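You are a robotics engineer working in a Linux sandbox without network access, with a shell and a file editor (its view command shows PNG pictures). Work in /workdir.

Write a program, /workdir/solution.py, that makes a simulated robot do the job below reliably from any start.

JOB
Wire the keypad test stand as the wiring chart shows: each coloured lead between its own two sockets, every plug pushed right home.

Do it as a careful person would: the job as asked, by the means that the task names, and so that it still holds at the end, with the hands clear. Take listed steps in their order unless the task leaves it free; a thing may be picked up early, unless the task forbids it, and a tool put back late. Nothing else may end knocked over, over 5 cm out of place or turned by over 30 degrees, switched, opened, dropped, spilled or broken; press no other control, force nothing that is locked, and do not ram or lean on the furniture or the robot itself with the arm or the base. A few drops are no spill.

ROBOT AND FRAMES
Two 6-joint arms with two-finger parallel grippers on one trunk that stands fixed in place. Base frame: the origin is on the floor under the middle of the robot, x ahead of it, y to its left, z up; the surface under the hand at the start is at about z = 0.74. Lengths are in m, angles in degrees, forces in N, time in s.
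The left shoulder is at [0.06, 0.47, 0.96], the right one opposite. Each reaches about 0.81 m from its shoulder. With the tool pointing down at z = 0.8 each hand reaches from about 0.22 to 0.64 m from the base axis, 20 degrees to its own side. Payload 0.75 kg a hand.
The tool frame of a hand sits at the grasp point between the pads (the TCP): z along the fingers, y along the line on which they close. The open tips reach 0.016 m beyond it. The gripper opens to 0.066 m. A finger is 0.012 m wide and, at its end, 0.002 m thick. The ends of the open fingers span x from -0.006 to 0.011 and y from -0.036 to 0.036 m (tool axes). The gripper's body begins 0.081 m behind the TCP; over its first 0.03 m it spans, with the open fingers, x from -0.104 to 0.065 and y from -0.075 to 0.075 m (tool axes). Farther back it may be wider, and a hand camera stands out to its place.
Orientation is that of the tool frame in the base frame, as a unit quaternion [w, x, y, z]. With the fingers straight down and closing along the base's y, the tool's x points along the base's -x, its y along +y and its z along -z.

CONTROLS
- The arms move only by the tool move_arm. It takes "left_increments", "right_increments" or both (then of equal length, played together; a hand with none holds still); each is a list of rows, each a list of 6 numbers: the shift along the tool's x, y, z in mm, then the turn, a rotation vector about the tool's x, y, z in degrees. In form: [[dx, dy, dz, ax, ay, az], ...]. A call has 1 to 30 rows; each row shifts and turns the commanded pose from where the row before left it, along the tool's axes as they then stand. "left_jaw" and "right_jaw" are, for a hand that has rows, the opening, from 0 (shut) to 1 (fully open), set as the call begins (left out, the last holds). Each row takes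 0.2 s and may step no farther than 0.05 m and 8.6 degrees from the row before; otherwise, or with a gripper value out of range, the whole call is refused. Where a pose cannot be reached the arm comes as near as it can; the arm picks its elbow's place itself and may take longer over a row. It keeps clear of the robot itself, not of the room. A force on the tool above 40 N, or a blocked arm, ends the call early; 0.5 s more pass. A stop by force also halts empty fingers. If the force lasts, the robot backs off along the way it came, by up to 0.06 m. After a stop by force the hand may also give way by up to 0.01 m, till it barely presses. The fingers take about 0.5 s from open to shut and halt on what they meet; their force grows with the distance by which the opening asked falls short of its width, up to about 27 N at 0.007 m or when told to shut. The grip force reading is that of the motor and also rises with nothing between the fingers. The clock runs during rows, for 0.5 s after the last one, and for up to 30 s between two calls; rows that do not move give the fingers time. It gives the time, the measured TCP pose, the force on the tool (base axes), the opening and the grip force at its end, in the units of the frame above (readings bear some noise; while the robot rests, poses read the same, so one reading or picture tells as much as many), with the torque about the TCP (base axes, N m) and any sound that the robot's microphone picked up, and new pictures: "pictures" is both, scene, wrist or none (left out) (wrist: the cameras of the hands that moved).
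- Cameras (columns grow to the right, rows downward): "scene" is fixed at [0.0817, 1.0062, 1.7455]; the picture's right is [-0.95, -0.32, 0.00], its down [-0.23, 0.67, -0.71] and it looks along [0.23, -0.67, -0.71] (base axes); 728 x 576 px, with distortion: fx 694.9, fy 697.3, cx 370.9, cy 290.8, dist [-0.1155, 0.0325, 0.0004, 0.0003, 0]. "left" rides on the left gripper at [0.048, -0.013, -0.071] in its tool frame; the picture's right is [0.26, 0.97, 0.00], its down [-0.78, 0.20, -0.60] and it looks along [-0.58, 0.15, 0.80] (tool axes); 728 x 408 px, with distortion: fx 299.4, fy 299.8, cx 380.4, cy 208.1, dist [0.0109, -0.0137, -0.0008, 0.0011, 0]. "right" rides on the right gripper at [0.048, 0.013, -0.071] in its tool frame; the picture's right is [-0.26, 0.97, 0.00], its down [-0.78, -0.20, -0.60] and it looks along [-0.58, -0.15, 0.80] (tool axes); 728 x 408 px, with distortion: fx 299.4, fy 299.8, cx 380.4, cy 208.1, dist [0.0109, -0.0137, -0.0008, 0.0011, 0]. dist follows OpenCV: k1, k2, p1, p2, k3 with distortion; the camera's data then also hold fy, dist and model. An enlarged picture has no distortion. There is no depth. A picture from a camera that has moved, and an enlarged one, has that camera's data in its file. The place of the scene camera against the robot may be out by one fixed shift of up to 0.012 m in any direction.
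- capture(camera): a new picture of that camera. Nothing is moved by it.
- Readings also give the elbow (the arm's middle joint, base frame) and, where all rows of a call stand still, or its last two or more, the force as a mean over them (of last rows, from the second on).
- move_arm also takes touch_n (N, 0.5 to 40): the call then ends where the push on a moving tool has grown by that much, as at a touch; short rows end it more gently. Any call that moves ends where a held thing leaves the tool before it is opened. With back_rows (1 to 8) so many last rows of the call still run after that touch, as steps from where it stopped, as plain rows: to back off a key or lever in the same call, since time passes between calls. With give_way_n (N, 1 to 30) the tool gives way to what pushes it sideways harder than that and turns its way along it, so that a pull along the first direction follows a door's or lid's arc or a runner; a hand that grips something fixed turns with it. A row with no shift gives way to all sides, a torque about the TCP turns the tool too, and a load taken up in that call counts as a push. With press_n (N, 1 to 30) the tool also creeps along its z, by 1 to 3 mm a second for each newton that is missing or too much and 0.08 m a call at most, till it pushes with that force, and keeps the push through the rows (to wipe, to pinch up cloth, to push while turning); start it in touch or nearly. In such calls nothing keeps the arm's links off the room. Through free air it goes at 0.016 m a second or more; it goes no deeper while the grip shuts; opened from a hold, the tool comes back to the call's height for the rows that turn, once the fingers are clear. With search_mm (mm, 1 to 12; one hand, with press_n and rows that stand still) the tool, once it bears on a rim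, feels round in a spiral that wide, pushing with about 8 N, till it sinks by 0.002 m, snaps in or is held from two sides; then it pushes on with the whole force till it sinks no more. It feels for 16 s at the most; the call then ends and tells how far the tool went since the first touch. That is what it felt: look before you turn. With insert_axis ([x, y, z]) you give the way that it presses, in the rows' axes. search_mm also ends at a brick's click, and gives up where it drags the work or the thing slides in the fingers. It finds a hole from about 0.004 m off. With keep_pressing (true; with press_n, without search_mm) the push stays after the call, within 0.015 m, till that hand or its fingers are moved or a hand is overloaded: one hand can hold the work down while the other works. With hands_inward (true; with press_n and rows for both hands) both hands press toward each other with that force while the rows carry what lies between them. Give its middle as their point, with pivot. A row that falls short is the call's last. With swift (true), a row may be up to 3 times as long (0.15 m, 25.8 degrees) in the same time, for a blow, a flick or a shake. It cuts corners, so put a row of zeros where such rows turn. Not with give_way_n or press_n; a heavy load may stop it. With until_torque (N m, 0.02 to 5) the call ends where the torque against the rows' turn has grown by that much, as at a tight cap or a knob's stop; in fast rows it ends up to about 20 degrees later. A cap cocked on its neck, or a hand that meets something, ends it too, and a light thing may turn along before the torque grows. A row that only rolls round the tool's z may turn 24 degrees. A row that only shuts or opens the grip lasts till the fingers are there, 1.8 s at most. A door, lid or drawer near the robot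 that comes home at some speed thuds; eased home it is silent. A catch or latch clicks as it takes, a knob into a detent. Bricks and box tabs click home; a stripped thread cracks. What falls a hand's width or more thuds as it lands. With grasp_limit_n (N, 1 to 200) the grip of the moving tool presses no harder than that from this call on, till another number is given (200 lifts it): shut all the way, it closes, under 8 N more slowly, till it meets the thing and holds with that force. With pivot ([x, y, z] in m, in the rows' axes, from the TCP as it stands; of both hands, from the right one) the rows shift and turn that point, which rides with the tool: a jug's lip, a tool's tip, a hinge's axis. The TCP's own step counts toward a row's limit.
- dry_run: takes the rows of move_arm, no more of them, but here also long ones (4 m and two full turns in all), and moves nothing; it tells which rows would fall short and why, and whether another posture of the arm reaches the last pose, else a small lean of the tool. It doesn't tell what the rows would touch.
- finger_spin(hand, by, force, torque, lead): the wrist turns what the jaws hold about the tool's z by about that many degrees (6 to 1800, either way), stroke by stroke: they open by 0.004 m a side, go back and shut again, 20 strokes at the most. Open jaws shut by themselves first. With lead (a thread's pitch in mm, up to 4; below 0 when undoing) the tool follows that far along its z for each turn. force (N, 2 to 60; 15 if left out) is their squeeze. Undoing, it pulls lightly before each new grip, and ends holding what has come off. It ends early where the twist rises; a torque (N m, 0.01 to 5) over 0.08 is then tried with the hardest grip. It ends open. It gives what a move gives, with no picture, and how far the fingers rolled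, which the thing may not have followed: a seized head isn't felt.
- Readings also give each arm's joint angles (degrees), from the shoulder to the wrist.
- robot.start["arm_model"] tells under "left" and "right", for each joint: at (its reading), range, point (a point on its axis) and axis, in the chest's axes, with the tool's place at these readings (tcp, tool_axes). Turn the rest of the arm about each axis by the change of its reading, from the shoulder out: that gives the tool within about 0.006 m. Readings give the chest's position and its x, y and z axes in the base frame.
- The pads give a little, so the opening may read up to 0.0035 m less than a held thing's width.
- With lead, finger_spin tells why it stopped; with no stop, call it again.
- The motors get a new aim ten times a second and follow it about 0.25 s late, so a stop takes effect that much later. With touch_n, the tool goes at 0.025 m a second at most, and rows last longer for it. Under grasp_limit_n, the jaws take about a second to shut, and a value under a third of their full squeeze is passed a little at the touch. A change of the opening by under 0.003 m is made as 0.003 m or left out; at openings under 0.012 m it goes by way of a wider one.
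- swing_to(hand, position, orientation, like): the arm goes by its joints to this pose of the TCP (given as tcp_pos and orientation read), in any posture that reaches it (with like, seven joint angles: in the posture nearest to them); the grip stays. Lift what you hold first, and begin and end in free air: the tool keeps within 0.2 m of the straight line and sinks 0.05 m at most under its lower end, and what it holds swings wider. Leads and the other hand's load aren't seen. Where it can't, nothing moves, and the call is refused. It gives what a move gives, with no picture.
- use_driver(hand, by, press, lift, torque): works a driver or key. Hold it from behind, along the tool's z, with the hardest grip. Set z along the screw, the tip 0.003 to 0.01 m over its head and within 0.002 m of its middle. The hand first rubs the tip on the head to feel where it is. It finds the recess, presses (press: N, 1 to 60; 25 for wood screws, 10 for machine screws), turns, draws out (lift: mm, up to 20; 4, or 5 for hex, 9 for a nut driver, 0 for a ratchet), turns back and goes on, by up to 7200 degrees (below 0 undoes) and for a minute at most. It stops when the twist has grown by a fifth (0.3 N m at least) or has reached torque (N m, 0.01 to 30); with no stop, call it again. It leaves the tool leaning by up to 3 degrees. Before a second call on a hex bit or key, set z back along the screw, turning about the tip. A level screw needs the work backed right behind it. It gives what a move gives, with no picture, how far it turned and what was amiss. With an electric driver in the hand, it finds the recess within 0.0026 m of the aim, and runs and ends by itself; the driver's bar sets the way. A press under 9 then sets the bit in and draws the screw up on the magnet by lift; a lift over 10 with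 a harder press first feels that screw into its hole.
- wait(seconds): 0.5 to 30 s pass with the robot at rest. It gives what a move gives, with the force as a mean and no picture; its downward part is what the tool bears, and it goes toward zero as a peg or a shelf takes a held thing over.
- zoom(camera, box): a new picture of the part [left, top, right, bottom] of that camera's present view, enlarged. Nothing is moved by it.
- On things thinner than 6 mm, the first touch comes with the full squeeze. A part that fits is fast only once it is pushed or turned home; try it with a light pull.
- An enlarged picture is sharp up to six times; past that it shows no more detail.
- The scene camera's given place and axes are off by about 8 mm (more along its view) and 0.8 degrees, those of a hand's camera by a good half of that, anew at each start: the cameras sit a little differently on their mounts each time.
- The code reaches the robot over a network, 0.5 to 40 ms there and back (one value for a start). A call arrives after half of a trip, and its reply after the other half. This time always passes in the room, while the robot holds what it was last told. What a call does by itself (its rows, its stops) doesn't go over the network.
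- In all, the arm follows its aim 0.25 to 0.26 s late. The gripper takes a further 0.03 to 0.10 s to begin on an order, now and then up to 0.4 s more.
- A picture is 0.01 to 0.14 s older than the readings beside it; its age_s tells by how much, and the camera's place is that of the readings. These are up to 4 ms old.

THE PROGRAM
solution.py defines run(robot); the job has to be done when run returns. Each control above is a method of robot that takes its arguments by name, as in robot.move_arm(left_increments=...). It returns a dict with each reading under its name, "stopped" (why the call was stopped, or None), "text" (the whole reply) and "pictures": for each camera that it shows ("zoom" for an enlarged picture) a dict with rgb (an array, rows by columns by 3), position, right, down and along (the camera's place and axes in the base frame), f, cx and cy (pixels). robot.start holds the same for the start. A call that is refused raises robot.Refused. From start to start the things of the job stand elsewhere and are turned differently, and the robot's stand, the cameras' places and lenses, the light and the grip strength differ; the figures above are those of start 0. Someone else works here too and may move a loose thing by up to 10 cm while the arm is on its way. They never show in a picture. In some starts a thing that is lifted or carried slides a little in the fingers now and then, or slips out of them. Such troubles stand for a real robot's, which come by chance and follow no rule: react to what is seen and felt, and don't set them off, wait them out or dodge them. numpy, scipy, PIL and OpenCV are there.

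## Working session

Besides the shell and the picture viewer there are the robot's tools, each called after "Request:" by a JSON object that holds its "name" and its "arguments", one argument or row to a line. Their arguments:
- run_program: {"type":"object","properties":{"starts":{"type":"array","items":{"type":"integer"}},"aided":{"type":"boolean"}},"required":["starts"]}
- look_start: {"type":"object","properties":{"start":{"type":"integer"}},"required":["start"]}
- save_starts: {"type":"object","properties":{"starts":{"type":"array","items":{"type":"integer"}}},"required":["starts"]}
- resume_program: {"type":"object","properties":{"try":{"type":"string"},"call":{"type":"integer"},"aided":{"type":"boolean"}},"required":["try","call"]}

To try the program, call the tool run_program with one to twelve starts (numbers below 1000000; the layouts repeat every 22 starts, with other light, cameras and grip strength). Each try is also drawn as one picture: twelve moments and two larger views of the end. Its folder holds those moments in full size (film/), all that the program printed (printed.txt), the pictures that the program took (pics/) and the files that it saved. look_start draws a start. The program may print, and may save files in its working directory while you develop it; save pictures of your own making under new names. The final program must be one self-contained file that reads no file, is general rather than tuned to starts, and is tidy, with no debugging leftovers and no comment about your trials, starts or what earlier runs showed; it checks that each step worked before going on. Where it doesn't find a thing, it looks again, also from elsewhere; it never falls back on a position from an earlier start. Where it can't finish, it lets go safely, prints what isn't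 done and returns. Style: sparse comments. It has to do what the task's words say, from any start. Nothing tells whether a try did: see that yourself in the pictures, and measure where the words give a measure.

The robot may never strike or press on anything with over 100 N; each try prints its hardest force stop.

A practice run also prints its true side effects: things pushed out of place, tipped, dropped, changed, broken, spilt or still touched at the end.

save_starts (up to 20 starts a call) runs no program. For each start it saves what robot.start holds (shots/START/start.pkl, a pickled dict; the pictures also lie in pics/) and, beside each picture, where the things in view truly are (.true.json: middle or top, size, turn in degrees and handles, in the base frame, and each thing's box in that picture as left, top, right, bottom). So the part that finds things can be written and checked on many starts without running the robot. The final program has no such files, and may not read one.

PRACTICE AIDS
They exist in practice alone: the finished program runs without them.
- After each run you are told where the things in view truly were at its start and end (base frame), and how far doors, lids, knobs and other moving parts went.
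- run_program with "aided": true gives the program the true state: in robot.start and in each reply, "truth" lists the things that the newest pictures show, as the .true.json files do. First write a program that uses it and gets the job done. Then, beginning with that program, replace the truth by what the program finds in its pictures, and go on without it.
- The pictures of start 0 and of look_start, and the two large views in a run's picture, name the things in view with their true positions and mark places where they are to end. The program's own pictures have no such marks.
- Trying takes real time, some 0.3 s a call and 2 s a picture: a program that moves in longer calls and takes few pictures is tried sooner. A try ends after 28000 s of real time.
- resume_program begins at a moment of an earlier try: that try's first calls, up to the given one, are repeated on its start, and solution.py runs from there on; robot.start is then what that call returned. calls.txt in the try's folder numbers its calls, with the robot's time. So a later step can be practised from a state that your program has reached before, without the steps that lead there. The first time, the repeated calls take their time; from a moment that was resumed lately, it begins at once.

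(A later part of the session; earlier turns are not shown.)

```bash
cd /workdir && cat dev/main.py
```

```text
class Job:
    def __init__(self, robot):
        self.stand = np.array([0.5, 0.08, 0.74, 0])
        self.arms = [Arm(robot, name, self.stand) for name in ('left', 'right')]
        self.views, self.wiring, self.plugged, self.reaches = [], {}, set(), {}
        self.lying = {colour: [] for colour in COLOURS}
        self.attempts, self.holding, self.under, self.firm = [], None, set(), set()
        self.false, self.out, self.tries = [], set(self.arms), dict.fromkeys(COLOURS, 0)

    def use(self, arm):
        for other in [a for a in self.arms if a in self.out and a is not arm]:
            other.forget()
            other.move((np.array([0.28, 0.38 * other.side, 1.0]) - self.stand[:3], tool_axes()), step=0.048)
        self.out = {arm}
        return arm

    # Finding the stand, the chart and the plugs

    def refit(self):
        def cost(x):
            self.stand[:] = x[:4]
            for arm, offset in zip(self.arms, x[4:].reshape(2, 6)):
                arm.offset = offset.copy()
            e = [[(x[2] - 0.74) / 0.003, x[3] / 3], (x[4:].reshape(2, 6) / np.radians([0.5, 0.5, 0.5, 2.5, 2.5, 2.5])).ravel()]
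            for arm, q, seen, angle in self.views:
                cam = arm.camera(q=q)
                e += [(cam.p - seen.p) / 0.0015, rotation_vector(cam.R @ seen.R.T) / angle]
            return np.concatenate(e)
        for arm in self.arms:
            arm.forget()
        x = np.concatenate([self.stand] + [arm.offset for arm in self.arms])
        e = cost(least_squares(cost, x, loss='soft_l1', f_scale=2, x_scale='jac', max_nfev=6).x)
        say('refit', self.stand, [np.degrees(a.offset).round(2).tolist() for a in self.arms], 'last', (e[-6:] * ([1.5] * 3 + [np.degrees(self.views[-1][3])] * 3)).round(1))

    def socket_view(self, arm, pose):
        arm.forget()
        pic = arm.move(pose, jaw=0, step=0.048, rest=2, look=True)
        found = find_sockets(arm.camera(pic))
        say('found', list(found))
        if len(found) < 7:
            return False
        cam, error = pose_from_sockets(arm.camera(pic), found)
        if error > 2:
            return False
        ids = sorted(found)
        zooms = [arm.zoom(SOCKETS[group], 22, cam) for group in (ids[:len(ids) // 2], ids[len(ids) // 2:])]
        cam, count = fit_rings(cam, [(z, arm.unhidden(z)) for z in zooms], ids, SOCKETS[ids].mean(0), np.array([0.01] * 3 + [0.1] * 3))
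        if count < 150:
            return False
        self.views.append((arm, arm.q, cam, 0.007))
        self.refit()
        return True

    def calibrate(self, arm):
        s = self.use(arm).side
        for y, z, opening in ((0.13, 0.24, 0.04), (0.05, 0.3, 0.034), (0.2, 0.3, 0.046)):
            arm.move(([-0.1, s * y, z], tool_axes(-14 * s, 45)), jaw=opening, step=0.048)
            if arm.calibrate_mount(arm.picture([215, 80, 535, 260])):
                break
        else:
            raise Failed('the %s camera could not be calibrated' % arm.name)
        good = 0
        for x, y, z, yaw, tilt in ((-0.15, 0.08, 0.2, 14, 30), (-0.13, 0.02, 0.15, 22, 36), (-0.2, 0.06, 0.22, 10, 38), (-0.14, 0.14, 0.16, 30, 36),
                                   (-0.09, 0.1, 0.22, 20, 24), (-0.14, 0.2, 0.24, 30, 30), (-0.2, 0.14, 0.2, 22, 38), (-0.14, -0.04, 0.24, 0, 32)):
            pose = [x, s * y, z], tool_axes(-s * yaw, tilt)
            good += strain(arm, *pose) < np.inf and self.socket_view(arm, pose)
            if good == 2:
                return
        if not good:
            raise Failed('the sockets were not found')

    def read_wiring(self, arm):
        for x, y, z, tilt in ((-0.13, 0.06, 0.4, 46), (-0.08, 0.0, 0.38, 44), (-0.1, 0.12, 0.36, 52)):
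            self.use(arm).move(([x, arm.side * y, z], tool_axes(-10 * arm.side, tilt)), jaw=0, step=0.048)
            wiring = read_chart(arm.camera(arm.zoom([[0.25, 0.3, 0.21], [0.25, -0.32, 0.21]], 10)))
            say('wiring', wiring)
            if wiring:
                return wiring
        raise Failed('the wiring chart could not be read')

    def table_mask(self, arm, cam):
        usable = arm.unhidden(cam.pic)
        for lo, hi in BOXES[:2] + [plug_box(s) for s in self.plugged]:
            corners = np.array([[x, y, max(z, 0)] for x in (lo[0], hi[0]) for y in (lo[1], hi[1]) for z in (lo[2], hi[2])])
            cv2.fillConvexPoly(usable, cv2.convexHull(np.clip(cam.px(corners), -9000, 9000).round().astype(np.int32)), 0)
        return usable

    def plugs_in(self, arm, pic, colour, centre, reach):
        cam = arm.camera(pic)
        grid = table_grid(max(centre[0] - reach, -0.32), min(centre[0] + reach, 0.2), max(centre[1] - reach, -0.49), centre[1] + reach)
        found = find_plugs(cam, colour, grid, self.table_mask(arm, cam))
        say('   plugs', colour, [(round(f[0], 2), f[1][:2].round(3).tolist(), round(heading(f[2]))) for f in found])
        return [(score, c + axis * BODY_L / 2, axis) for score, c, axis in found
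                if score > 0.75 and all(np.linalg.norm(c - f) > 0.02 for k, f in self.false if k == colour)]

    def look_down(self, centre, arm=None):
        def options():
            for a in [arm] if arm else self.arms:
                for tilt in (0, -15, 12, 24):
                    R = tool_axes(0, tilt)
                    pose = np.r_[centre[:2], 0] - R @ [-0.075, 0, 0.2], R
                    yield min(strain(a, *pose), 50 - tilt) + (tilt + 15) / 20 + 2 * (a not in self.out), a, pose
        _, arm, pose = min(options(), key=lambda o: o[0])
        self.use(arm).forget()
        return arm, arm.move(pose, jaw=0.066, step=0.048, rest=1, look=True)

    def overview(self, centre, colours, arm=None):
        arm, pic = self.look_down(centre, arm)
        return {colour: self.plugs_in(arm, pic, colour, centre, 0.26) for colour in colours}

    def survey(self, arm, places):
        for y in places:
            for colour, found in self.overview(np.array([-0.08, y]), COLOURS, arm).items():
                self.lying[colour] = distinct(self.lying[colour] + found)[:2]

    def find_crossings(self):
        bends = {c: np.mean([origin - axis * 0.13 for _, origin, axis in plugs], 0) for c, plugs in self.lying.items() if plugs}
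        for a, b in combinations(bends, 2):
            if (abs(bends[a] - bends[b]) < [0.15, 0.11, 1]).all():
                arm, pic = self.look_down([max(bends[a][0], bends[b][0]) - 0.015, (bends[a][1] + bends[b][1]) / 2])
                lower = lower_lead(pic['rgb'], self.table_mask(arm, arm.camera(pic)), (a, b))
                say('crossing', a, b, 'lower', lower, 'call', arm.robot.n)
                if lower:
                    self.under.add((lower, a if lower == b else b))

    def open_sockets(self, colour):
        return [s for s in sorted(self.wiring) if self.wiring[s] == colour and s not in self.plugged]

    def search(self, colour):
        wanted = len(self.open_sockets(colour))
        known = [origin - axis * BODY_L / 2 for _, origin, axis in self.lying[colour]]
        last = np.mean(known, 0)[:2] if known else np.array([-0.08, SOCKET_Y[self.open_sockets(colour)].mean()])
        sweep = [np.array([x, y]) for x, ys in ((-0.08, np.arange(-0.35, 0.5, 0.12)), (0.04, (0.42, 0.33, -0.33)), (-0.19, (0.3, 0.1, -0.1, -0.3))) for y in ys]
        found = []
        for k, place in enumerate([last] + sorted((p for p in sweep if np.linalg.norm(p - last) > 0.04), key=lambda p: np.linalg.norm(p - last))):
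            found = distinct(self.overview(place, [colour])[colour] + found)[:wanted]
            sure = sum(f[0] > 0.95 for f in found)
            if sure == wanted or (sure and k >= 2) or (found and k >= 4):
                break
        self.lying[colour] = found
        return found

    # Choosing

    def reach(self, arm, socket, tilt):
        near = frozenset(s for s in self.plugged if abs(s - socket) == 1)
        if (arm, socket, tilt, near) not in self.reaches:
            self.reaches[arm, socket, tilt, near] = best_roll(arm, nominal_hold(tilt), socket, near)
        return self.reaches[arm, socket, tilt, near]

    def ways(self, origin, axis, socket):
        out = []
        for arm in self.arms:
            for tilt in TILTS:
                cost = pick_cost(arm, origin, axis, tilt, self.plugged) + 0.5 * sum(f == (socket, arm, tilt) for f in self.attempts)
                if cost < np.inf:
                    out += [(cost + self.reach(arm, socket, tilt)[0], arm, tilt, True), (cost + DETOUR, arm, tilt, False)]
        return sorted(out, key=lambda w: w[0])

    def tangle(self, plugs, k, socket, sockets):
        other = plugs[1 - k][1]
        end = dragged(other, socket)
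        buried = np.linalg.norm(end - other) > 0.02 and any(abs(SOCKET_Y[s] - end[1]) < 0.05 for s in self.plugged)
        passes = (SOCKET_Y[socket] - other[1]) * (1 - 2 * k) < 0.01
        return 3 * buried + 2 * passes + 1.5 * (socket != sockets[k])

    def choose(self, colour, plugs):
        sockets, options = self.open_sockets(colour), []
        left = frame(unit(sum(f[2] for f in plugs) + FORWARD * 0.1))[:, 1]
        plugs = sorted(plugs, key=lambda f: -f[1] @ left)
        for k, (score, origin, axis) in enumerate(plugs):
            for socket in sockets:
                extra = 5 * np.linalg.norm(origin - SOCKETS[socket]) + 5 * max(0, 1.15 - score)
                extra += self.tangle(plugs, k, socket, sockets) if len(plugs) == 2 else 0
                options += [(0.3 * cost + extra, origin, axis, socket, *way) for cost, *way in self.ways(origin, axis, socket)[:1]]
        say('   options', [(round(float(o[0]), 2), o[1][:2].round(3).tolist(), o[3], o[4].name, o[5], o[6]) for o in options])
        if not options:
            self.false += [(colour, origin - axis * BODY_L / 2) for _, origin, axis in plugs]
            raise Failed('no %s plug can be reached' % colour)
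        return min(options, key=lambda o: o[0])[1:]

    def next_colour(self):
        def cost(colour):
            ys = SOCKET_Y[[s for s in self.wiring if self.wiring[s] == colour]]
            others = [o for c in COLOURS if c != colour and self.open_sockets(c) for _, o, _ in self.lying[c]]
            covers = sum(np.clip((0.045 - abs(o[1] - ys).min()) / 0.02, 0, 1) + 0.6 * (ys.min() - 0.02 < o[1] < ys.max() + 0.02) for o in others)
            hidden = sum(score < 1.1 for score, _, _ in self.lying[colour])
            buried = any(lower == colour and self.open_sockets(upper) for lower, upper in self.under)
            return 6 * buried + covers + 0.4 * hidden + 0.8 * (self.arms[int(ys.mean() + self.stand[1] < 0.03)] not in self.out)
        todo = [c for c in COLOURS if self.open_sockets(c) and self.tries[c] < 12]
        return min(todo, key=lambda c: (self.tries[c] // 4, len(self.open_sockets(c)), cost(c)), default=None)

    # Handling a plug

    def hover(self, arm, colour, origin, axis, tilt):
        self.use(arm)
        for first in (True, False, False, False):
            pose = grip_pose(origin, axis, tilt)
            pic = arm.move(*[backed(pose, d) for d in (0.1, HOVER)[not first:]], jaw=0.04, step=0.04, rest=1, look=True)
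            found = self.plugs_in(arm, pic, colour, origin, 0.075)
            _, seen, along = min(found, key=lambda f: np.linalg.norm(f[1] - origin) - 0.1 * f[0], default=(0, origin, axis))
            if np.linalg.norm(seen - along * BODY_L / 2 - origin + axis * BODY_L / 2) < 0.022:
                zoom = arm.zoom([seen + along * (PIN_L + 0.004), seen - along * (BODY_L + 0.018)], 26)
                cam, usable = arm.camera(zoom), arm.unhidden(zoom)
                fit = fit_plug(cam, colour, guesses(seen, along, LYING), np.array([0.004, 0.004, 0.002, 0.1, 0.012]), usable)
                say('   lying', fit)
                if fit.count < 45 or fit.share < 0.5:
                    self.false.append((colour, seen - along * BODY_L / 2))
                    break
                if np.linalg.norm(fit.origin - origin) < 0.02 and fit.axis @ axis > 0.92:
                    return fit.origin, fit.axis, cam, clutter(cam, usable, colour, fit.origin, fit.axis)
                seen, along = fit.origin, fit.axis
            origin, axis = np.r_[seen[:2], BODY_R], unit(along * [1, 1, 0])
            if pick_cost(arm, origin, axis, tilt, self.plugged) == np.inf:
                self.lying[colour] = [(1, origin, axis)]
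                break
        raise Failed('the %s plug does not lie as it was seen' % colour)

    def pick(self, arm, colour, origin, axis, tilt):
        origin, axis, cam, mask = self.hover(arm, colour, origin, axis, tilt)
        pose, grip, level = grip_pose(origin, axis, tilt), grip_offset(tilt), unit(axis * [1, 1, 0])

        def crowd(back, opening):
            return covered(cam, mask, origin, axis, (back - 0.007, back + 0.008), opening / 2 + 0.003, -pose[1][:, 2])

        def cost(way):
            ahead, opening = way
            room = min(clearance(*backed(shifted(pose, level * ahead), d), opening, self.plugged) for d in (0, 0.016))
            return (crowd(grip - ahead, opening) + 0.2 * crowd(grip, opening) + 0.03 * crowding(room + 0.003)
                    + max(3.5 * ahead, -5 * ahead) + (OPENING - opening) * 8)
        ahead, opening = min(((a, o) for a in np.arange(-4, 6) * 0.007 for o in (OPENING, 0.021)), key=cost)
        say('   pick', origin.round(4), axis.round(3), 'ahead %.3f' % ahead, opening, 'crowd %.2f -> %.2f' % (crowd(grip, OPENING), crowd(grip - ahead, opening)))
        entry = shifted(pose, level * ahead)
        arm.creep(*[backed(entry, d) for d in (0.035, 0.016)[not ahead:]], jaw=opening, step=0.012, rest=0)
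        if ahead:
            arm.creep(backed(entry, 0.0015), backed(pose, 0.0015), step=0.006, rest=0)
        arm.creep(backed(pose, -0.0007), step=0.006, rest=0)
        if (arm.pose()[0] - pose[0])[2] > 0.001 and arm.force[2] < 4:
            arm.creep(backed(pose, -0.001), rest=0)
        arm.send(STILL, jaw=0)
        held = in_tool(arm.pose(), origin, axis)
        self.holding = colour, tilt
        say('   closed', arm.opening, arm.reply[arm.name + '_grasp_force'], (arm.pose()[0] - pose[0]) * 1000)
        if not 0.009 < arm.opening < 0.0142:
            self.holding = None
            raise Failed('the %s plug was missed' % colour)
        under = covered(cam, mask, origin, axis, (-PIN_L, grip), BODY_R, -pose[1][:, 2]) > 0.1 and ahead <= 0
        here = arm.pose()
        way = [shifted(here, [0, 0, 0.005] - level * 0.03)] if under else [shifted(here, [-0.008, 0, 0.014])]
        way.append(shifted(way[0], [-0.008, 0, CARRY_Z - 0.02]))
        if way[-1][0][0] > -0.075:
            way.append((np.r_[-0.085, way[-1][0][1:]], here[1]))
        return (held[0] * [1, 0, 1], unit(held[1] * [1, 0, 1])), way

    def carry(self, arm, *poses):
        arm.move(*poses, step=0.024)
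        self.check_hold(arm)

    def check_hold(self, arm):
        if arm.opening < 0.008:
            self.holding = None
            raise Failed('the plug slipped out')

    def let_go(self, arm):
        p, R = backed(arm.pose(), 0.045)
        self.holding = None
        arm.move((p, R), (np.r_[p[:2], max(p[2], 0.11)], R), jaw=max(arm.opening, 0.024), wait=2, step=0.025)

    def set_down(self, arm, socket, way):
        (colour, tilt), start = self.holding, arm.pose()[0]
        anchors = [SOCKETS[s] - [0.045, 0, 0] for s in self.plugged if self.wiring[s] == colour]
        others = [o - a * k for c in COLOURS if c != colour and self.open_sockets(c) for _, o, a in self.lying[c] for k in (0, 0.04, 0.09)]
        others += [SOCKETS[s] - [k, 0, 0] for s in self.plugged for k in (0.05, 0.09, 0.13)]

        def cost(spot):
            crowd = sum(max(0, 0.045 - np.linalg.norm((spot - FORWARD * 0.018 - o)[:2])) for o in others) * 60
            taut = sum(max(0, np.linalg.norm(spot - FORWARD * 0.04 - a) - 0.22) for a in anchors) * 300
            direct = min([w[0] for w in self.ways(spot, FORWARD, socket) if w[3]] + [50])
            return crowd + taut + direct + min(pick_cost(arm, spot, FORWARD, tilt, self.plugged), 100) + 3 * np.linalg.norm(spot - start)
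        spot = min((np.array([x, SOCKET_Y[socket] + y, BODY_R]) for x in (-0.08, -0.12, -0.16) for y in np.arange(-0.06, 0.07, 0.03)), key=cost)
        pose = grip_pose(spot, FORWARD, tilt)
        say('   set down', spot, cost(spot))
        self.lying[colour] = [(1, spot, FORWARD)]
        self.carry(arm, *way, shifted(pose, [0, 0, CARRY_Z - 0.01]), shifted(pose, [0, 0, 0.016]))
        arm.creep(shifted(pose, [0, 0, 0.003]), step=0.006, rest=0)
        self.let_go(arm)

    def held_plug(self, arm, zoom, colour, held):
        self.check_hold(arm)
        fit = fit_plug(arm.in_hand(zoom), colour, guesses(*held, HELD), np.array([0.004, 0.0007, 0.003, 0.025, 0.12]), arm.unhidden(zoom))
        say('   held', held[0] * 1000, held[1], '->', fit.origin * 1000, fit.axis, fit.count, '%.2f' % fit.share)
        if fit.count < 35 or fit.share < 0.5:
            raise Failed('the %s plug sits badly in the fingers' % colour)
        return fit.origin, fit.axis

    def sight(self, arm, socket, held, pic=None):
        p, R = arm.pose()
        zoom = arm.zoom([p + R @ (held[0] - held[1] * (BODY_L + 0.012)), SOCKETS[socket] + [0, 0, 0.008]], 24)
        cam, views = arm.camera(zoom), [(zoom, arm.unhidden(zoom))]
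        shift, score = socket_shift(cam, socket, 0.01 if pic else 0.003)
        cam, count = fit_rings(cam.at(cam.R, cam.p - shift), views, [socket], SOCKETS[socket], np.array([0.004 if pic else 0.001, 0.003, 0.003] + [0.008] * 3))
        say('   shift', shift * 1000, '%.2f' % score, count)
        if score < (0.4 if pic else 0.3) or count < 35:
            return zoom, False
        if pic:
            which = [s for s in range(11) if abs(SOCKET_Y[s] - SOCKET_Y[socket]) < 0.16]
            cam = fit_rings(cam, views + [(pic, arm.unhidden(pic))], which, SOCKETS[socket], np.array([0.002] * 3 + [0.008] * 3))[0]
            self.views.append((arm, arm.q, cam, 0.015))
        arm.stands_at(cam)
        return zoom, True

    def tip(self, arm, held, socket):
        p, R = arm.pose()
        tip = p + R @ (held[0] + held[1] * PIN_L) - SOCKETS[socket]
        say('      tip', (tip * 1000).round(1), np.degrees(R @ held[1])[1:].round(1), 'F', arm.force, arm.heard,
            [(t['centre'], t['yaw'], t['tilt']) for t in arm.reply.get('truth', []) if t['name'].endswith('plug') and t['centre'][2] > 0.765 and abs(t['centre'][1] - self.stand[1] - SOCKET_Y[socket]) < 0.02])
        return tip

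    def push_home(self, arm, held, socket, roll, lag):
        """Pushes in strokes of growing force, each aimed so that the soft joints deliver it along the socket's axis."""
        to_base, trim, arm.heard = turn('z', self.stand[3]) @ arm.twist.T, np.array([0, -2.]), ''
        tip = self.tip(arm, held, socket)
        for force, y, z in STROKES:
            on_rim = tip[0] < 0.003 and force > (10 if arm.force[0] < -12 else 15)
            if on_rim or 'snap' in arm.heard or tip[0] > PIN_L + 0.005 or abs(tip[1:]).max() > 0.006:
                break
            q = arm.joints(*socket_pose(held, socket, roll, min(tip[0], PIN_L) + 0.002), arm.q)[0]
            _, R, J = arm.fk(q + arm.offset)
            aside = np.clip(-1500 * tip[1:], -3, 3) + [y, z]
            wrench = np.r_[to_base @ np.r_[force, aside + trim], np.cross(R @ held[0], to_base @ FORWARD * force) - [0, 0, 0.09 * y]]
            arm.shove(q + lag + J.T @ wrench / STIFFNESS)
            say('   push', force, y, z, 't', arm.reply['t'], trim)
            if not arm.reply['stopped']:
                trim = np.clip(trim + 0.6 * (arm.force[1:] + aside - [1.5 * arm.side, 0]), -8, 8)
            tip = self.tip(arm, held, socket)
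        depth = min(tip[0], PIN_L)
        arm.shove(arm.joints(*socket_pose(held, socket, roll, depth), arm.q)[0] + lag)
        if 'snap' in arm.heard and depth > 0.006:
            self.firm.add(socket)
        return depth

    def bring(self, arm, way, pose):
        arrival = [shifted(pose, [-0.008, 0, 0.035]), pose]
        self.carry(arm, *way, *arrival)
        for height in (0.1, 0.14, None):
            p, R = arm.pose()
            behind = (p - pose[0]) * [0, 1, 0]
            if abs(behind[1]) < 0.013:
                return
            say('SNAG', behind, arm.force)
            if not height:
                raise Failed('the lead is caught')
            # A loop that hangs on the plug slides off its tail once the plug is ahead of the loop's sockets.
            slack = unit(behind) * 0.07
            self.carry(arm, *[shifted(pose, by) for by in (slack + [-0.02, 0, 0.04], slack + [0, 0, height], slack + [0.07, 0, height],
                                                           [0.07, 0, height] - slack / 3, [0, 0, height])], *arrival)

    def insert(self, arm, colour, socket, held, way):
        roll, misses = best_roll(arm, held, socket, self.plugged)[1], 0

        def at(depth):
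            return shifted(socket_pose(held, socket, roll, depth), AIMS[misses])
        self.bring(arm, way, at(-0.032))
        for aside in (0, 0, 0.004, -0.004, 0, 0.007):
            pic = arm.creep(shifted(peephole(arm, held, socket, at(-0.021)), [0, aside, 0]), look=True)
            zoom, seen = self.sight(arm, socket, held, pic)
            held = self.held_plug(arm, zoom, colour, held)
            say('   first', self.tip(arm, held, socket))
            if socket_cost(arm, held, socket, roll, self.plugged) == np.inf:
                cost, roll = best_roll(arm, held, socket, self.plugged)
                if cost == np.inf:
                    raise Failed('the %s plug cannot be put in as it is held' % colour)
                arm.move(at(-0.032), step=0.008)
            elif seen:
                arm.creep(at(-0.009))
                held = self.held_plug(arm, self.sight(arm, socket, held)[0], colour, held)
                for depth in (-0.004, -0.0025, -0.0018, -0.0012):
                    arm.creep(at(depth), step=0.004, rest=0)
                    if abs(self.tip(arm, held, socket) - AIMS[misses])[1:].max() < 0.0007 and depth > -0.003:
                        break
                lag = arm.aim - arm.q
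                arm.creep(at(0.0035), step=0.003, rest=0)
                if self.push_home(arm, held, socket, roll, lag) > 0.006:
                    self.plugged.add(socket)
                    self.let_go(arm)
                    return self.refit()
                say('MISS')
                misses = (misses + 1) % len(AIMS)
                self.carry(arm, shifted(at(-0.012), [0, 0, 0.003]), shifted(at(-0.032), [0, 0, 0.004]))
        raise Failed('the %s plug would not go into its socket' % colour)

    def wire(self, colour):
        plugs = self.search(colour)
        if not plugs:
            self.false = []
            for socket in self.open_sockets(colour):
                self.make_sure(socket)
            raise Failed('no loose %s plug was found' % colour)
        origin, axis, socket, arm, tilt, direct = self.choose(colour, plugs)
        self.attempts.append((socket, arm, tilt))
        held, way = self.pick(arm, colour, origin, axis, tilt)
        self.lying[colour] = [(score, dragged(o, socket), a) for score, o, a in plugs if o is not origin]
        self.false = []
        if not direct:
            self.tries[colour] += 1
            return self.set_down(arm, socket, way)
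        try:
            self.insert(arm, colour, socket, held, way)
        except Failed as trouble:
            say('PUT DOWN', trouble)
            if self.holding:
                p, R = arm.pose()
                self.set_down(arm, socket, [(p - [0.015, 0, 0], R), (np.r_[p[0] - 0.03, p[1], CARRY_Z + 0.02], R)])
            raise
        if socket not in self.firm:
            self.make_sure(socket)

    # Checking

    def make_sure(self, socket):
        """Looks at the plug in this socket and pushes it again until no gap is left. Returns whether it is home."""
        colour = self.wiring[socket]
        ways = sorted(((self.reach(a, socket, t)[0] + ((t - 17) / 15) ** 2 + (a not in self.out), a, t) for a in self.arms for t in TILTS), key=lambda w: w[0])
        for cost, arm, tilt in ways[:4]:
            if cost == np.inf:
                break
            held, roll = nominal_hold(tilt), self.reach(arm, socket, tilt)[1]
            pose = socket_pose(held, socket, roll, PIN_L)
            self.use(arm).forget()
            far = np.linalg.norm(arm.pose()[0] - backed(pose, HOVER)[0]) > 0.12
            arm.move(*[backed(pose, d) for d in (0.09, HOVER)[not far:]], jaw=0.04, rest=1)
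            zoom = arm.zoom(SOCKETS[socket] + [[0.005, 0, 0.008], [-0.055, 0, 0]], 24)
            cam, usable = arm.camera(zoom), arm.unhidden(zoom)
            fit = fit_plug(cam, colour, guesses(SOCKETS[socket], FORWARD, SEATED), np.array([0.004, 0.004, 0.002, 0.04, 0.02]), usable)
            gap, contrast = plug_gap(cam, usable, fit.origin, fit.axis)
            say('   seated', socket, colour, arm.name, tilt, fit.count, '%.2f' % fit.share, ((fit.origin - SOCKETS[socket]) * 1000).round(1), fit.axis.round(3), 'gap %.1f %.2f' % (gap * 1000, contrast), 'call', arm.robot.n)
            if fit.count < 40 or fit.share < 0.45:
                if socket_shift(cam, socket, 0.006)[1] > 0.6:
                    self.plugged.discard(socket)
                    self.firm.discard(socket)
                    return False
                continue
            self.plugged.add(socket)
            gap = max(gap, 0) if contrast > 0.15 else 0
            if gap < 0.0012 and socket in self.firm:
                return True
            arm.shift = SOCKETS[socket] - FORWARD * gap - fit.origin
            pose = socket_pose(held, socket, roll, PIN_L - gap)
            arm.creep(backed(pose, 0.016), jaw=0.024, step=0.012, rest=0)
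            arm.creep(pose, step=0.006, rest=0)
            lag = arm.aim - arm.q
            arm.send(STILL, jaw=0)
            say('   regrip', arm.opening)
            self.firm.discard(socket)
            if 0.009 < arm.opening < 0.0142:
                self.push_home(arm, held, socket, roll, lag)
                if gap < 0.0012 and contrast > 0.15:
                    self.firm.add(socket)
            self.let_go(arm)
            if socket in self.firm:
                return True
        return False

    def wire_all(self):
        while colour := self.next_colour():
            say('=====', colour, self.open_sockets(colour), 'call', self.arms[0].robot.n)
            self.attempt(self.wire, colour)
            self.arms[0].robot.dump()
            if sum(self.tries.values()) > 9: raise Exception('too many')

    def attempt(self, step, what):
        try:
            return step(what)
        except Failed as trouble:
            say('TROUBLE', trouble)
            self.tries[self.wiring.get(what, what)] += 1
            self.get_clear()

    def get_clear(self):
        for arm in self.out:
            for _ in range(2):
                with suppress(Failed):
                    self.let_go(arm)
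                    break

    def work(self):
        left, right = self.arms
        self.calibrate(right)
        self.survey(right, (-0.05, -0.19, -0.33))
        self.calibrate(left)
        self.wiring = self.read_wiring(left)
        self.survey(left, (0.38, 0.23, 0.09))
        self.find_crossings()
        say('lying', {c: [(round(s, 2), (o[:2] * 1000).round().tolist(), round(heading(a))) for s, o, a in v] for c, v in self.lying.items()})
        for _ in range(3):
            self.wire_all()
            say('===== check', 'call', self.arms[0].robot.n)
            home = {s for s in sorted(self.plugged, reverse=right in self.out) if self.attempt(self.make_sure, s)}
            if home == set(self.wiring):
                break
        self.use(None)
        say('DONE', sorted(home), self.tries)

def run(robot):
    robot = Spy(robot)
    try:
        Job(robot).work()
    except Exception:
        say(traceback.format_exc())
    robot.dump()
```

```bash
cd /workdir && ls runs | tail -40; cat tmp/v.sh; cat tmp/sum.py; cat tmp/z.py; cat tmp/t2.py; cat tmp/rp.py; cat tmp/lib.py; python tmp/sum.py 016
```

```text
002_start1
004_start0
005_start0
005_start14
005_start16
005_start7
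006_start6
006_start7
007_start0
007_start7
008_start7
009_start7
010_start7
011_start7
012_start7
013_start0
013_start14
013_start15
013_start7
014_start0
014_start14
014_start15
014_start3
014_start5
014_start9
015_start15
016_start23
016_start24
016_start26
016_start28
016_start3
016_start30
016_start32
016_start33
016_start34
016_start37
016_start38
016_start39
#!/bin/bash
# v.sh run from to
sed -n "$2,$3p" /workdir/runs/$1/say.txt | grep -vE "move_arm \['stops so far[^']*'\]$" | sed -E 's/ +/ /g; s/\[ /[/g; s/ \]/]/g; s/\.\]/]/g; s/\. / /g' | cut -c1-${4:-200}
import re,sys,glob
for run in sys.argv[1:]:
  for d in sorted(glob.glob(f'/workdir/runs/{run}*')):
    L=open(d+'/say.txt').read().split('\n'); out=[]; cur=''; n=0; last=''
    def flush():
        global cur,n
        if cur: out.append(cur+(f' p{last}x{n}' if n else ''))
        cur='';n=0
    for i,l in enumerate(L):
        if l.startswith('====='):
            flush(); w=l.split(); cur=(w[1][:3]+''.join(re.findall(r'\d+',l.split('call')[0])))+'/%d'%(i+1)
        elif l.startswith('   push'): n+=1; last=l.split()[1]
        elif l.startswith('   pick') and 'ahead 0.000' not in l: cur+=' slide'+l.split('ahead')[1].split()[0].replace('0.0','')
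        elif l.startswith('   set down'): cur+=' SET'
        elif l.startswith('   regrip'): cur+=' REGRIP'
        elif l.startswith('TROUBLE'): cur+=' !!'+' '.join(l.split()[1:]).replace('the ','').replace('plug ','')[:44]
        elif l.startswith(('PULLED','MISS','SNAG')): cur+=' '+l[:4]
        elif l.startswith('crossing') and 'None' not in l: w=l.split(); out.append('X '+w[1][:3]+w[2][:3]+':'+w[4][:3])
        elif 'stopped in' in l and l.startswith('  #'): cur+=' b' if 'blocked' in l else ' STOP('+l.split('hand): ')[1][:18]+')'
        elif l.startswith(('DONE','Exception')) or 'Error' in l: flush(); out.append(l[:40])
    flush(); print(d.split('/')[-1],' | '.join(out),'\n')
import sys; sys.path.insert(0,'/workdir/tmp')
from lib import *
# z.py cols width run:n run:n ...
cols,w=int(sys.argv[1]),int(sys.argv[2]); ims=[]; logs={}
for a in sys.argv[3:]:
    run,ns=a.split(':')
    run=glob.glob(f'/workdir/runs/{run}')[0].split('/')[-1]
    log=logs.setdefault(run,None) or replies(run); logs[run]=log
    for n in ns.split(','):
        n=int(n)
        while not log[n-1][3].get('pictures'): n+=1
        p=list(log[n-1][3]['pictures'].values())[0]
        im=cv2.resize(rgb(p)['rgb'],(w,w*408//728),interpolation=cv2.INTER_AREA)
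        cv2.putText(im,f'{run[4:]} {n}',(4,16),0,0.55,(255,255,0),1); ims.append(im)
while len(ims)%cols: ims.append(ims[0]*0)
cv2.imwrite('/workdir/tmp/o.png',np.vstack([np.hstack(ims[i:i+cols]) for i in range(0,len(ims),cols)])[:,:,::-1])
import sys; sys.path.insert(0,'/workdir/tmp')
from rp import *
g=loadv(''); g['say']=print; globals().update({k:v for k,v in g.items() if not k.startswith('__')})
class R: start=pickle.load(open('/workdir/shots/15/start.pkl','rb'))
for stand in ([0.556,0.135,0.74,0],[0.456,0.035,0.74,0]):
  for name in ('left','right'):
    arm=Arm(R,name,np.array(stand)); s=arm.side; arm.opening=0.0115
    print(stand,name,[round(float(strain(arm,[x,s*y,z],tool_axes(-s*yaw,tilt))),1) for x, y, z, yaw, tilt in ((-0.15, 0.08, 0.2, 14, 30), (-0.13, 0.02, 0.15, 22, 36), (-0.2, 0.06, 0.22, 10, 38), (-0.14, 0.14, 0.16, 30, 36),
                                   (-0.09, 0.1, 0.22, 20, 24), (-0.14, 0.2, 0.24, 30, 30), (-0.2, 0.14, 0.2, 22, 38), (-0.14, -0.04, 0.24, 0, 32))])
    m=arm.mount_p.copy()
    for dy in (-0.004,0,0.004):
        arm.mount_p=m+[0,-s*dy,0]; o=[]
        for tilt,roll in ((10,0),(20,0),(30,0),(20,-20*s)):
            held=nominal_hold(tilt); pose=socket_pose(held,5,roll,-0.021); o.append(((peephole(arm,held,5,pose)[0]-pose[0])*1000).round()[1:].tolist())
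        print('  ',dy,o)
    for y in (0.38,0.23,0.09) if s>0 else (-0.05,-0.19,-0.33):
        print('  survey',y,[round(float(strain(arm,np.r_[-0.08,y,0]-tool_axes(0,t)@[-0.075,0,0.2],tool_axes(0,t))),1) for t in (0,-15,12,24)],end='')
    print()
# replay a run with the code version that made it; collects hooks
import sys; sys.path.insert(0,'/workdir/tmp')
from lib import *
def loadv(ver):
    g={}
    d='/workdir/dev/'+(ver+'/' if ver else '')
    src=''.join(open(d+f).read() for f in ('vis.py','arm.py','plan.py','dbg.py','main.py'))
    exec(compile(src,'lib','exec'),g); g['say']=lambda *a:None
    return g
def collect(run,ver):
    g=loadv(ver); r=Replay(run); r.dump=lambda:None; out=[]
    def wrap(name):
        f=g[name]
        def w(cam,*a,**k):
            res=f(cam,*a,**k)
            pic={x:v for x,v in cam.pic.items() if x!='rgb'}
            out.append(dict(fn=name,n=r.n,pic=pic,R=cam.R,p=cam.p,args=[x for x in a if not callable(x) and getattr(x,'size',0)<100 and not isinstance(x,list)],res=res if name!='fit_rings' else (res[0] and (res[0].R,res[0].p),res[1]),
              arms=[(x.name,x.q.copy(),x.opening,x.mount_R,x.mount_p,x.pose()) for x in job.out],stand=job.stand.copy(),plugged=set(job.plugged),
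              grid=(a[1][0,0],a[1][-1,-1]) if name=='find_plugs' else None))
            return res
        g[name]=w
    for n in ('fit_plug','find_plugs','fit_rings'): wrap(n)
    job=g['Job'](r)
    try: job.work()
    except Done: pass
    pickle.dump(out,open(f'/workdir/runs/{run}/hooks.pkl','wb')); print(run,len(out),r.n)
if __name__=='__main__':
    for run in sys.argv[2:]: collect(run,sys.argv[1])
import pickle, sys, os, glob
import numpy as np
sys.path.insert(0,'/workdir/tmp')
from sheet import sheet
def load(*extra):
    g={}
    src=''.join(open('/workdir/dev/'+f).read() for f in ('vis.py','arm.py')+extra)
    exec(compile(src,'lib','exec'),g); g['say']=print
    np.set_printoptions(precision=4, suppress=True, linewidth=220)
    return g
import cv2
def replies(run):
    log=pickle.load(open(f'/workdir/runs/{run}/calls.pkl','rb'))
    files=[f for f in sorted(glob.glob(f'/workdir/runs/{run}/pics/*.png')) if not os.path.basename(f).startswith('000_')]
    for n,name,kw,r in log:
        for c,p in r.get('pictures',{}).items():
            k=next(i for i,f in enumerate(files) if f.endswith('_'+c+'.png'))
            p['file']=files.pop(k); p['n']=n
    return log
def rgb(p):
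    if 'rgb' not in p: p['rgb']=cv2.imread(p['file'])[:,:,::-1].copy()
    return p
class Done(BaseException): pass
class Replay:
    class Refused(Exception): pass
    def __init__(s,run,stop=None):
        s.log=replies(run); s.n=0; s.stop=stop or len(s.log)
        f=f'/workdir/runs/{run}/start.pkl'
        s.start=pickle.load(open(f if os.path.exists(f) else '/workdir/shots/%s/start.pkl'%run.split('start')[1],'rb'))
        s.start.setdefault('truth',[])
    def __getattr__(s,name):
        def call(**kw):
            if s.n>=s.stop: raise Done()
            n,nm,k,r=s.log[s.n]; s.n+=1
            if nm!=name: print('MISMATCH',n,nm,name); raise Done()
            for p in r.get('pictures',{}).values(): rgb(p)
            return r
        return call
016_start23 X redgre:gre | red03/64 p22x6 | red3/109 slide14 p15x3 | gre24/145 p19x4 | gre4/182 p15x3 | bla15/219 MISS p15x5 | bla5/278 p19x4 | yel78/315 p15x3 | yel7/351 b b b b b b b p26x10 | blu69/411 p19x4 | blu9/453 p19x4 | che/490 REGRIP REGRIP REGRIP REGRIP p28x56 | DONE [0, 1, 2, 3, 4, 5, 6, 7, 8, 9] {'bl 

016_start24 yel78/58 p19x4 | yel8/100 p21x5 | blu69/143 !!no blue can be reached | blu69/151 !!no loose blue was found | blu69/190 !!no blue can be reached | blu69/200 !!no loose blue was found | gre24/239 p22x6 | gre4/283 b b b b p24x7 | red03/329 p19x4 | red3/366 p22x6 | bla15/407 p21x5 | bla5/446 b b b b p21x5 | blu69/490 !!no blue can be reached | blu69/501 !!no loose blue was found | blu69/540 !!no blue can be reached | blu69/550 !!no loose blue was found | blu69/589 !!no blue can be reached | blu69/599 !!no loose blue was found | Exception: too many 

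016_start26 X redgre:gre | yel78/64 p15x3 | yel8/99 b b b b b p24x8 | blu69/153 p21x5 | blu6/194 SET | blu6/209 slide-28 !!blue was missed | blu6/224 p19x4 | red03/265 p22x6 | red0/310 p24x8 | gre24/355 slide-21 p22x6 | gre2/397 p21x5 | bla15/440 p24x7 | bla5/485 p21x5 | che/526 REGRIP b b b b b b b b b b b b b b b b b b b b b b REGRIP b b b b b b b b b b b b b b b b b b b b b b p28x28 | DONE [0, 1, 2, 3, 4, 5, 6, 7, 8, 9] {'bl 

016_start28 X redgre:gre | yel78/65 b b b b b b b b b b b p24x9 | yel7/122 p15x3 | blu69/161 p15x3 | blu6/196 b b p19x4 | red03/238 p19x4 | red0/280 MISS p19x7 | gre24/343 p15x3 | gre2/382 !!no green can be reached | gre2/388 !!green does not lie as it was seen | gre2/405 !!no loose green was found | gre2/444 !!no green can be reached | bla15/458 p21x5 | bla5/509 p22x6 | gre2/568 !!no green can be reached | gre2/578 !!green does not lie as it was seen | gre2/595 !!no loose green was found | gre2/634 !!no green can be reached | gre2/648 !!green does not lie as it was seen | gre2/665 !!no loose green was found | Exception: too many 

016_start3 X blablu:bla | X yelgre:gre | red03/64 p22x6 | red0/109 p24x7 | yel78/152 p15x3 | yel8/189 slide14 b b p19x4 | gre24/229 p22x6 | gre2/275 p22x6 | blu69/321 b b b b b b b b p26x10 | blu6/382 SET | blu6/397 p22x6 | bla15/440 !!black does not lie as it was seen | bla15/456 !!no black can be reached | bla15/470 slide07 p24x7 | bla5/529 p24x8 | che/578 | DONE [0, 1, 2, 3, 4, 5, 6, 7, 8, 9] {'bl 

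016_start30 yel78/61 p15x3 | yel7/101 p21x5 | blu69/144 p19x4 | blu9/185 p15x3 | red03/224 p24x8 | red0/272 p24x8 | gre24/317 p19x4 | gre2/354 MISS REGRIP b b REGRIP REGRIP b b REGRIP b STOP(the force on the t) p28x72 | bla15/578 p15x3 | bla5/615 b b b p24x9 | che/669 REGRIP REGRIP REGRIP REGRIP b b b REGRIP REGRIP p28x77 | che/886 REGRIP b b STOP(the force on the t) REGRIP REGRIP b REGRIP REGRIP REGRIP p28x84 | che/1118 REGRIP REGRIP b REGRIP REGRIP p28x56 | DONE [0, 1, 3, 4, 5, 6, 7, 8, 9] {'black 

016_start32 X yelgre:gre | red03/61 p22x6 | red0/106 p22x6 | bla15/147 p21x5 | bla5/190 p19x4 | yel78/229 slide14 p19x4 | yel7/270 slide-28 b b b p24x8 | gre24/323 p19x4 | gre2/361 SET PULL PULL b !!stopped in row 1 (right hand): arm was block | gre2/380 STOP(the force on the t) SET STOP(the force on the t) !!stopped in row 5 (left hand): force on tool  | gre2/405 p19x4 | blu69/442 b b b b b p24x7 | blu9/494 p21x5 | che/533 REGRIP b b b b b b b b b b b b b b b b b b b b REGRIP b b b b b b b b b b b b b b b b b b b b p28x28 | DONE [0, 1, 2, 3, 4, 5, 6, 7, 8, 9] {'bl 

016_start33 X redgre:gre | yel78/61 MISS p21x7 | yel7/123 p15x3 | blu69/162 b b b p22x6 | blu9/207 p21x5 | red03/246 p24x9 | red0/298 MISS p19x6 | gre24/361 p22x6 | gre2/402 p24x7 | bla15/454 p24x7 | bla5/501 p15x3 | che/536 REGRIP b b b b b b b b b b b b b b b b b b b b b b REGRIP b b b b b b b b b b b b b b b b b b b b b b p28x28 | DONE [0, 1, 2, 3, 4, 5, 6, 7, 8, 9] {'bl 

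016_start34 X yelgre:gre | red03/61 p19x4 | red3/98 p21x5 | bla15/141 p22x6 | bla5/190 !!no black can be reached | bla5/206 !!no black can be reached | bla5/224 !!black does not lie as it was seen | bla5/253 !!black does not lie as it was seen | blu69/276 p21x5 | blu6/316 slide-21 b p19x4 | yel78/354 b p22x6 | yel7/397 p19x4 | gre24/439 p19x4 | gre4/481 slide-14 SNAG p19x4 | bla5/525 !!no black can be reached | bla5/541 !!no black can be reached | bla5/559 !!black does not lie as it was seen | bla5/582 !!black does not lie as it was seen | bla5/607 !!black does not lie as it was seen | bla5/632 !!no black can be reached | Exception: too many 

016_start37 X redgre:gre |  PULL | red03/62 p22x6 | red3/107 p21x5 | gre24/146 p19x4 | gre4/183 p15x3 | bla15/218 p19x4 | bla5/255 p24x7 | yel78/300 p21x5 | yel8/339 p21x5 | blu69/379 b p19x4 | blu6/416 SET | blu6/431 slide14 MISS REGRIP p19x21 | che/535 | DONE [0, 1, 2, 3, 4, 5, 6, 7, 8, 9] {'bl 

016_start38 X yelblu:blu | red03/61 p19x4 | red3/98 p19x4 | gre24/135 p15x3 | gre4/170 p15x3 | bla15/209 MISS p22x8 | bla5/272 p21x5 | yel78/315 p24x8 | yel7/365 p19x4 | blu69/402 p15x3 | blu9/441 p24x9 | che/492 REGRIP b b REGRIP REGRIP REGRIP p28x44 | DONE [0, 1, 2, 3, 4, 5, 6, 7, 8, 9] {'bl 

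016_start39 X yelgre:gre | red03/61 MISS p24x11 | red0/134 p24x8 | yel78/179 p19x4 | yel7/217 p15x3 | gre24/257 p24x8 | gre4/304 b p24x9 | bla15/352 p19x4 | bla5/393 !!black does not lie as it was seen | bla5/410 !!no black can be reached | bla5/416 !!no black can be reached | bla5/453 !!no black can be reached | blu69/473 b b b b b b b b b b p24x8 | blu9/527 p15x3 | bla5/562 !!black does not lie as it was seen | bla5/580 !!no black can be reached | bla5/586 !!no black can be reached | bla5/623 !!no black can be reached | bla5/643 !!no loose black was found | bla5/683 !!black does not lie as it was seen | Exception: too many 
```

```bash
cd /workdir && tmp/v.sh 016_start24 143 151 220; tmp/v.sh 016_start28 382 405 200;  ls runs/016_start24 runs/016_start24/film; grep -n "=====" runs/016_start24/say.txt | head -5;  grep -n "=====" runs/016_start28/say.txt | sed -n 8,9p; grep -n "=====" runs/016_start34/say.txt | sed -n 3,4p; grep -n "=====" runs/016_start39/say.txt | sed -n 7,8p
```

```text
===== blue [6, 9] call 72
right t 88.6 move 6 q [15 50 32 -1 111 17] mm [0.4 -3.6 -0.7] F [-6.5 -2.2 -0.7] open 0.0655
 plugs blue [(1.24, [0.048, -0.378], -15), (0.91, [0.062, -0.288], -15)]
right t 89.9 move 2 q [21 42 50 0 102 20] mm [-1.5 2.9 -4.2] F [5.6 2 -0.1] open 0.0655
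 plugs blue [(1.24, [0.072, -0.29], -15), (1.23, [0.049, -0.378], -15)]
 options []
TROUBLE no blue plug can be reached
right t 92.0 move 5 q [20 48 30 1 116 21] mm [-1.7 2 2.8] F [-6.3 -2.7 -1.2] open 0.0655
===== blue [6, 9] call 75
===== green [2] call 200
left t 241.9 move 6 q [13 28 72 2 94 12] mm [-2.7 2.4 -0.4] F [-0.4 -0.1 -1] open 0.0659
 plugs green [(0.97, [-0.015, 0.25], 40)]
 options []
TROUBLE no green plug can be reached
left t 243.7 move 5 q [13 29 61 2 104 12] mm [-2.3 -0.6 1.3] F [-5.2 1.6 -1.2] open 0.0659
===== green [2] call 202
left t 244.8 move 2 q [17 26 76 3 92 14] mm [-1.3 -2.5 -3] F [5.4 -1.7 -1] open 0.0659
 plugs green [(0.91, [-0.015, 0.251], 40)]
left t 246.1 move 2 q [19 14 94 4 86 16] mm [-0.9 0.4 -1.8] F [3.7 -0.5 0.3] open 0.0659
 plugs green [(0.96, [-0.015, 0.253], 45)]
left t 247.8 move 4 q [6 34 62 1 98 4] mm [-0.2 1.6 -3.1] F [-6.1 -1 -0.6] open 0.0659
 plugs green [(1.08, [-0.015, 0.249], 45), (0.62, [-0.096, 0.586], -20)]
left t 249.8 move 5 q [34 24 80 7 89 29] mm [-2.9 -0.4 -4.6] F [4.5 -2.6 -0.3] open 0.0659
 plugs green []
left t 252.0 move 6 q [2 9 100 -0 85 -0] mm [-1.6 -1.8 0.5] F [1.6 0.3 -0.5] open 0.0659
 plugs green [(0.75, [-0.098, 0.593], -85), (0.71, [-0.086, 0.602], 70)]
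 options [(4.18, [-0.097, 0.577], 2, 'left', 15, True)]
left t 255.8 move 14 q [-39 30 100 14 59 -135] mm [1 -7.9 -2] F [0.5 -0.2 1] open 0.04
 plugs green [(0.74, [-0.09, 0.595], 125), (0.74, [-0.096, 0.583], -90)]
 lying Fit(count=np.int64(47), share=np.float64(0.2781065088757396), origin=array([-0.0961, 0.5701, 0.0029]), axis=array([0.103 , -0.9724, -0.2094]))
TROUBLE the green plug does not lie as it was seen
left t 258.4 move 6 q [-40 27 96 14 67 -134] mm [0.7 -6.2 -4.5] F [0.3 0.5 -1.9] open 0.04
===== green [2] call 210
runs/016_start24:
calls.pkl
calls.txt
film
film.png
pics
printed.txt
say.txt
solution.py
start.pkl

runs/016_start24/film:
00_0s.png
01_25s.png
02_46s.png
03_77s.png
04_101s.png
05_128s.png
06_162s.png
07_203s.png
08_254s.png
09_333s.png
10_414s.png
11_487s.png
58:===== yellow [7, 8] call 26
100:===== yellow [8] call 49
143:===== blue [6, 9] call 72
151:===== blue [6, 9] call 75
190:===== blue [6, 9] call 97
382:===== green [2] call 200
388:===== green [2] call 202
141:===== black [1, 5] call 70
190:===== black [5] call 96
352:===== black [1, 5] call 184
393:===== black [5] call 206
```

```bash
cd /workdir && python tmp/z.py 2 728 016_start24:74 016_start28:201 016_start34:97 016_start39:207
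```

```text
(no output)
```

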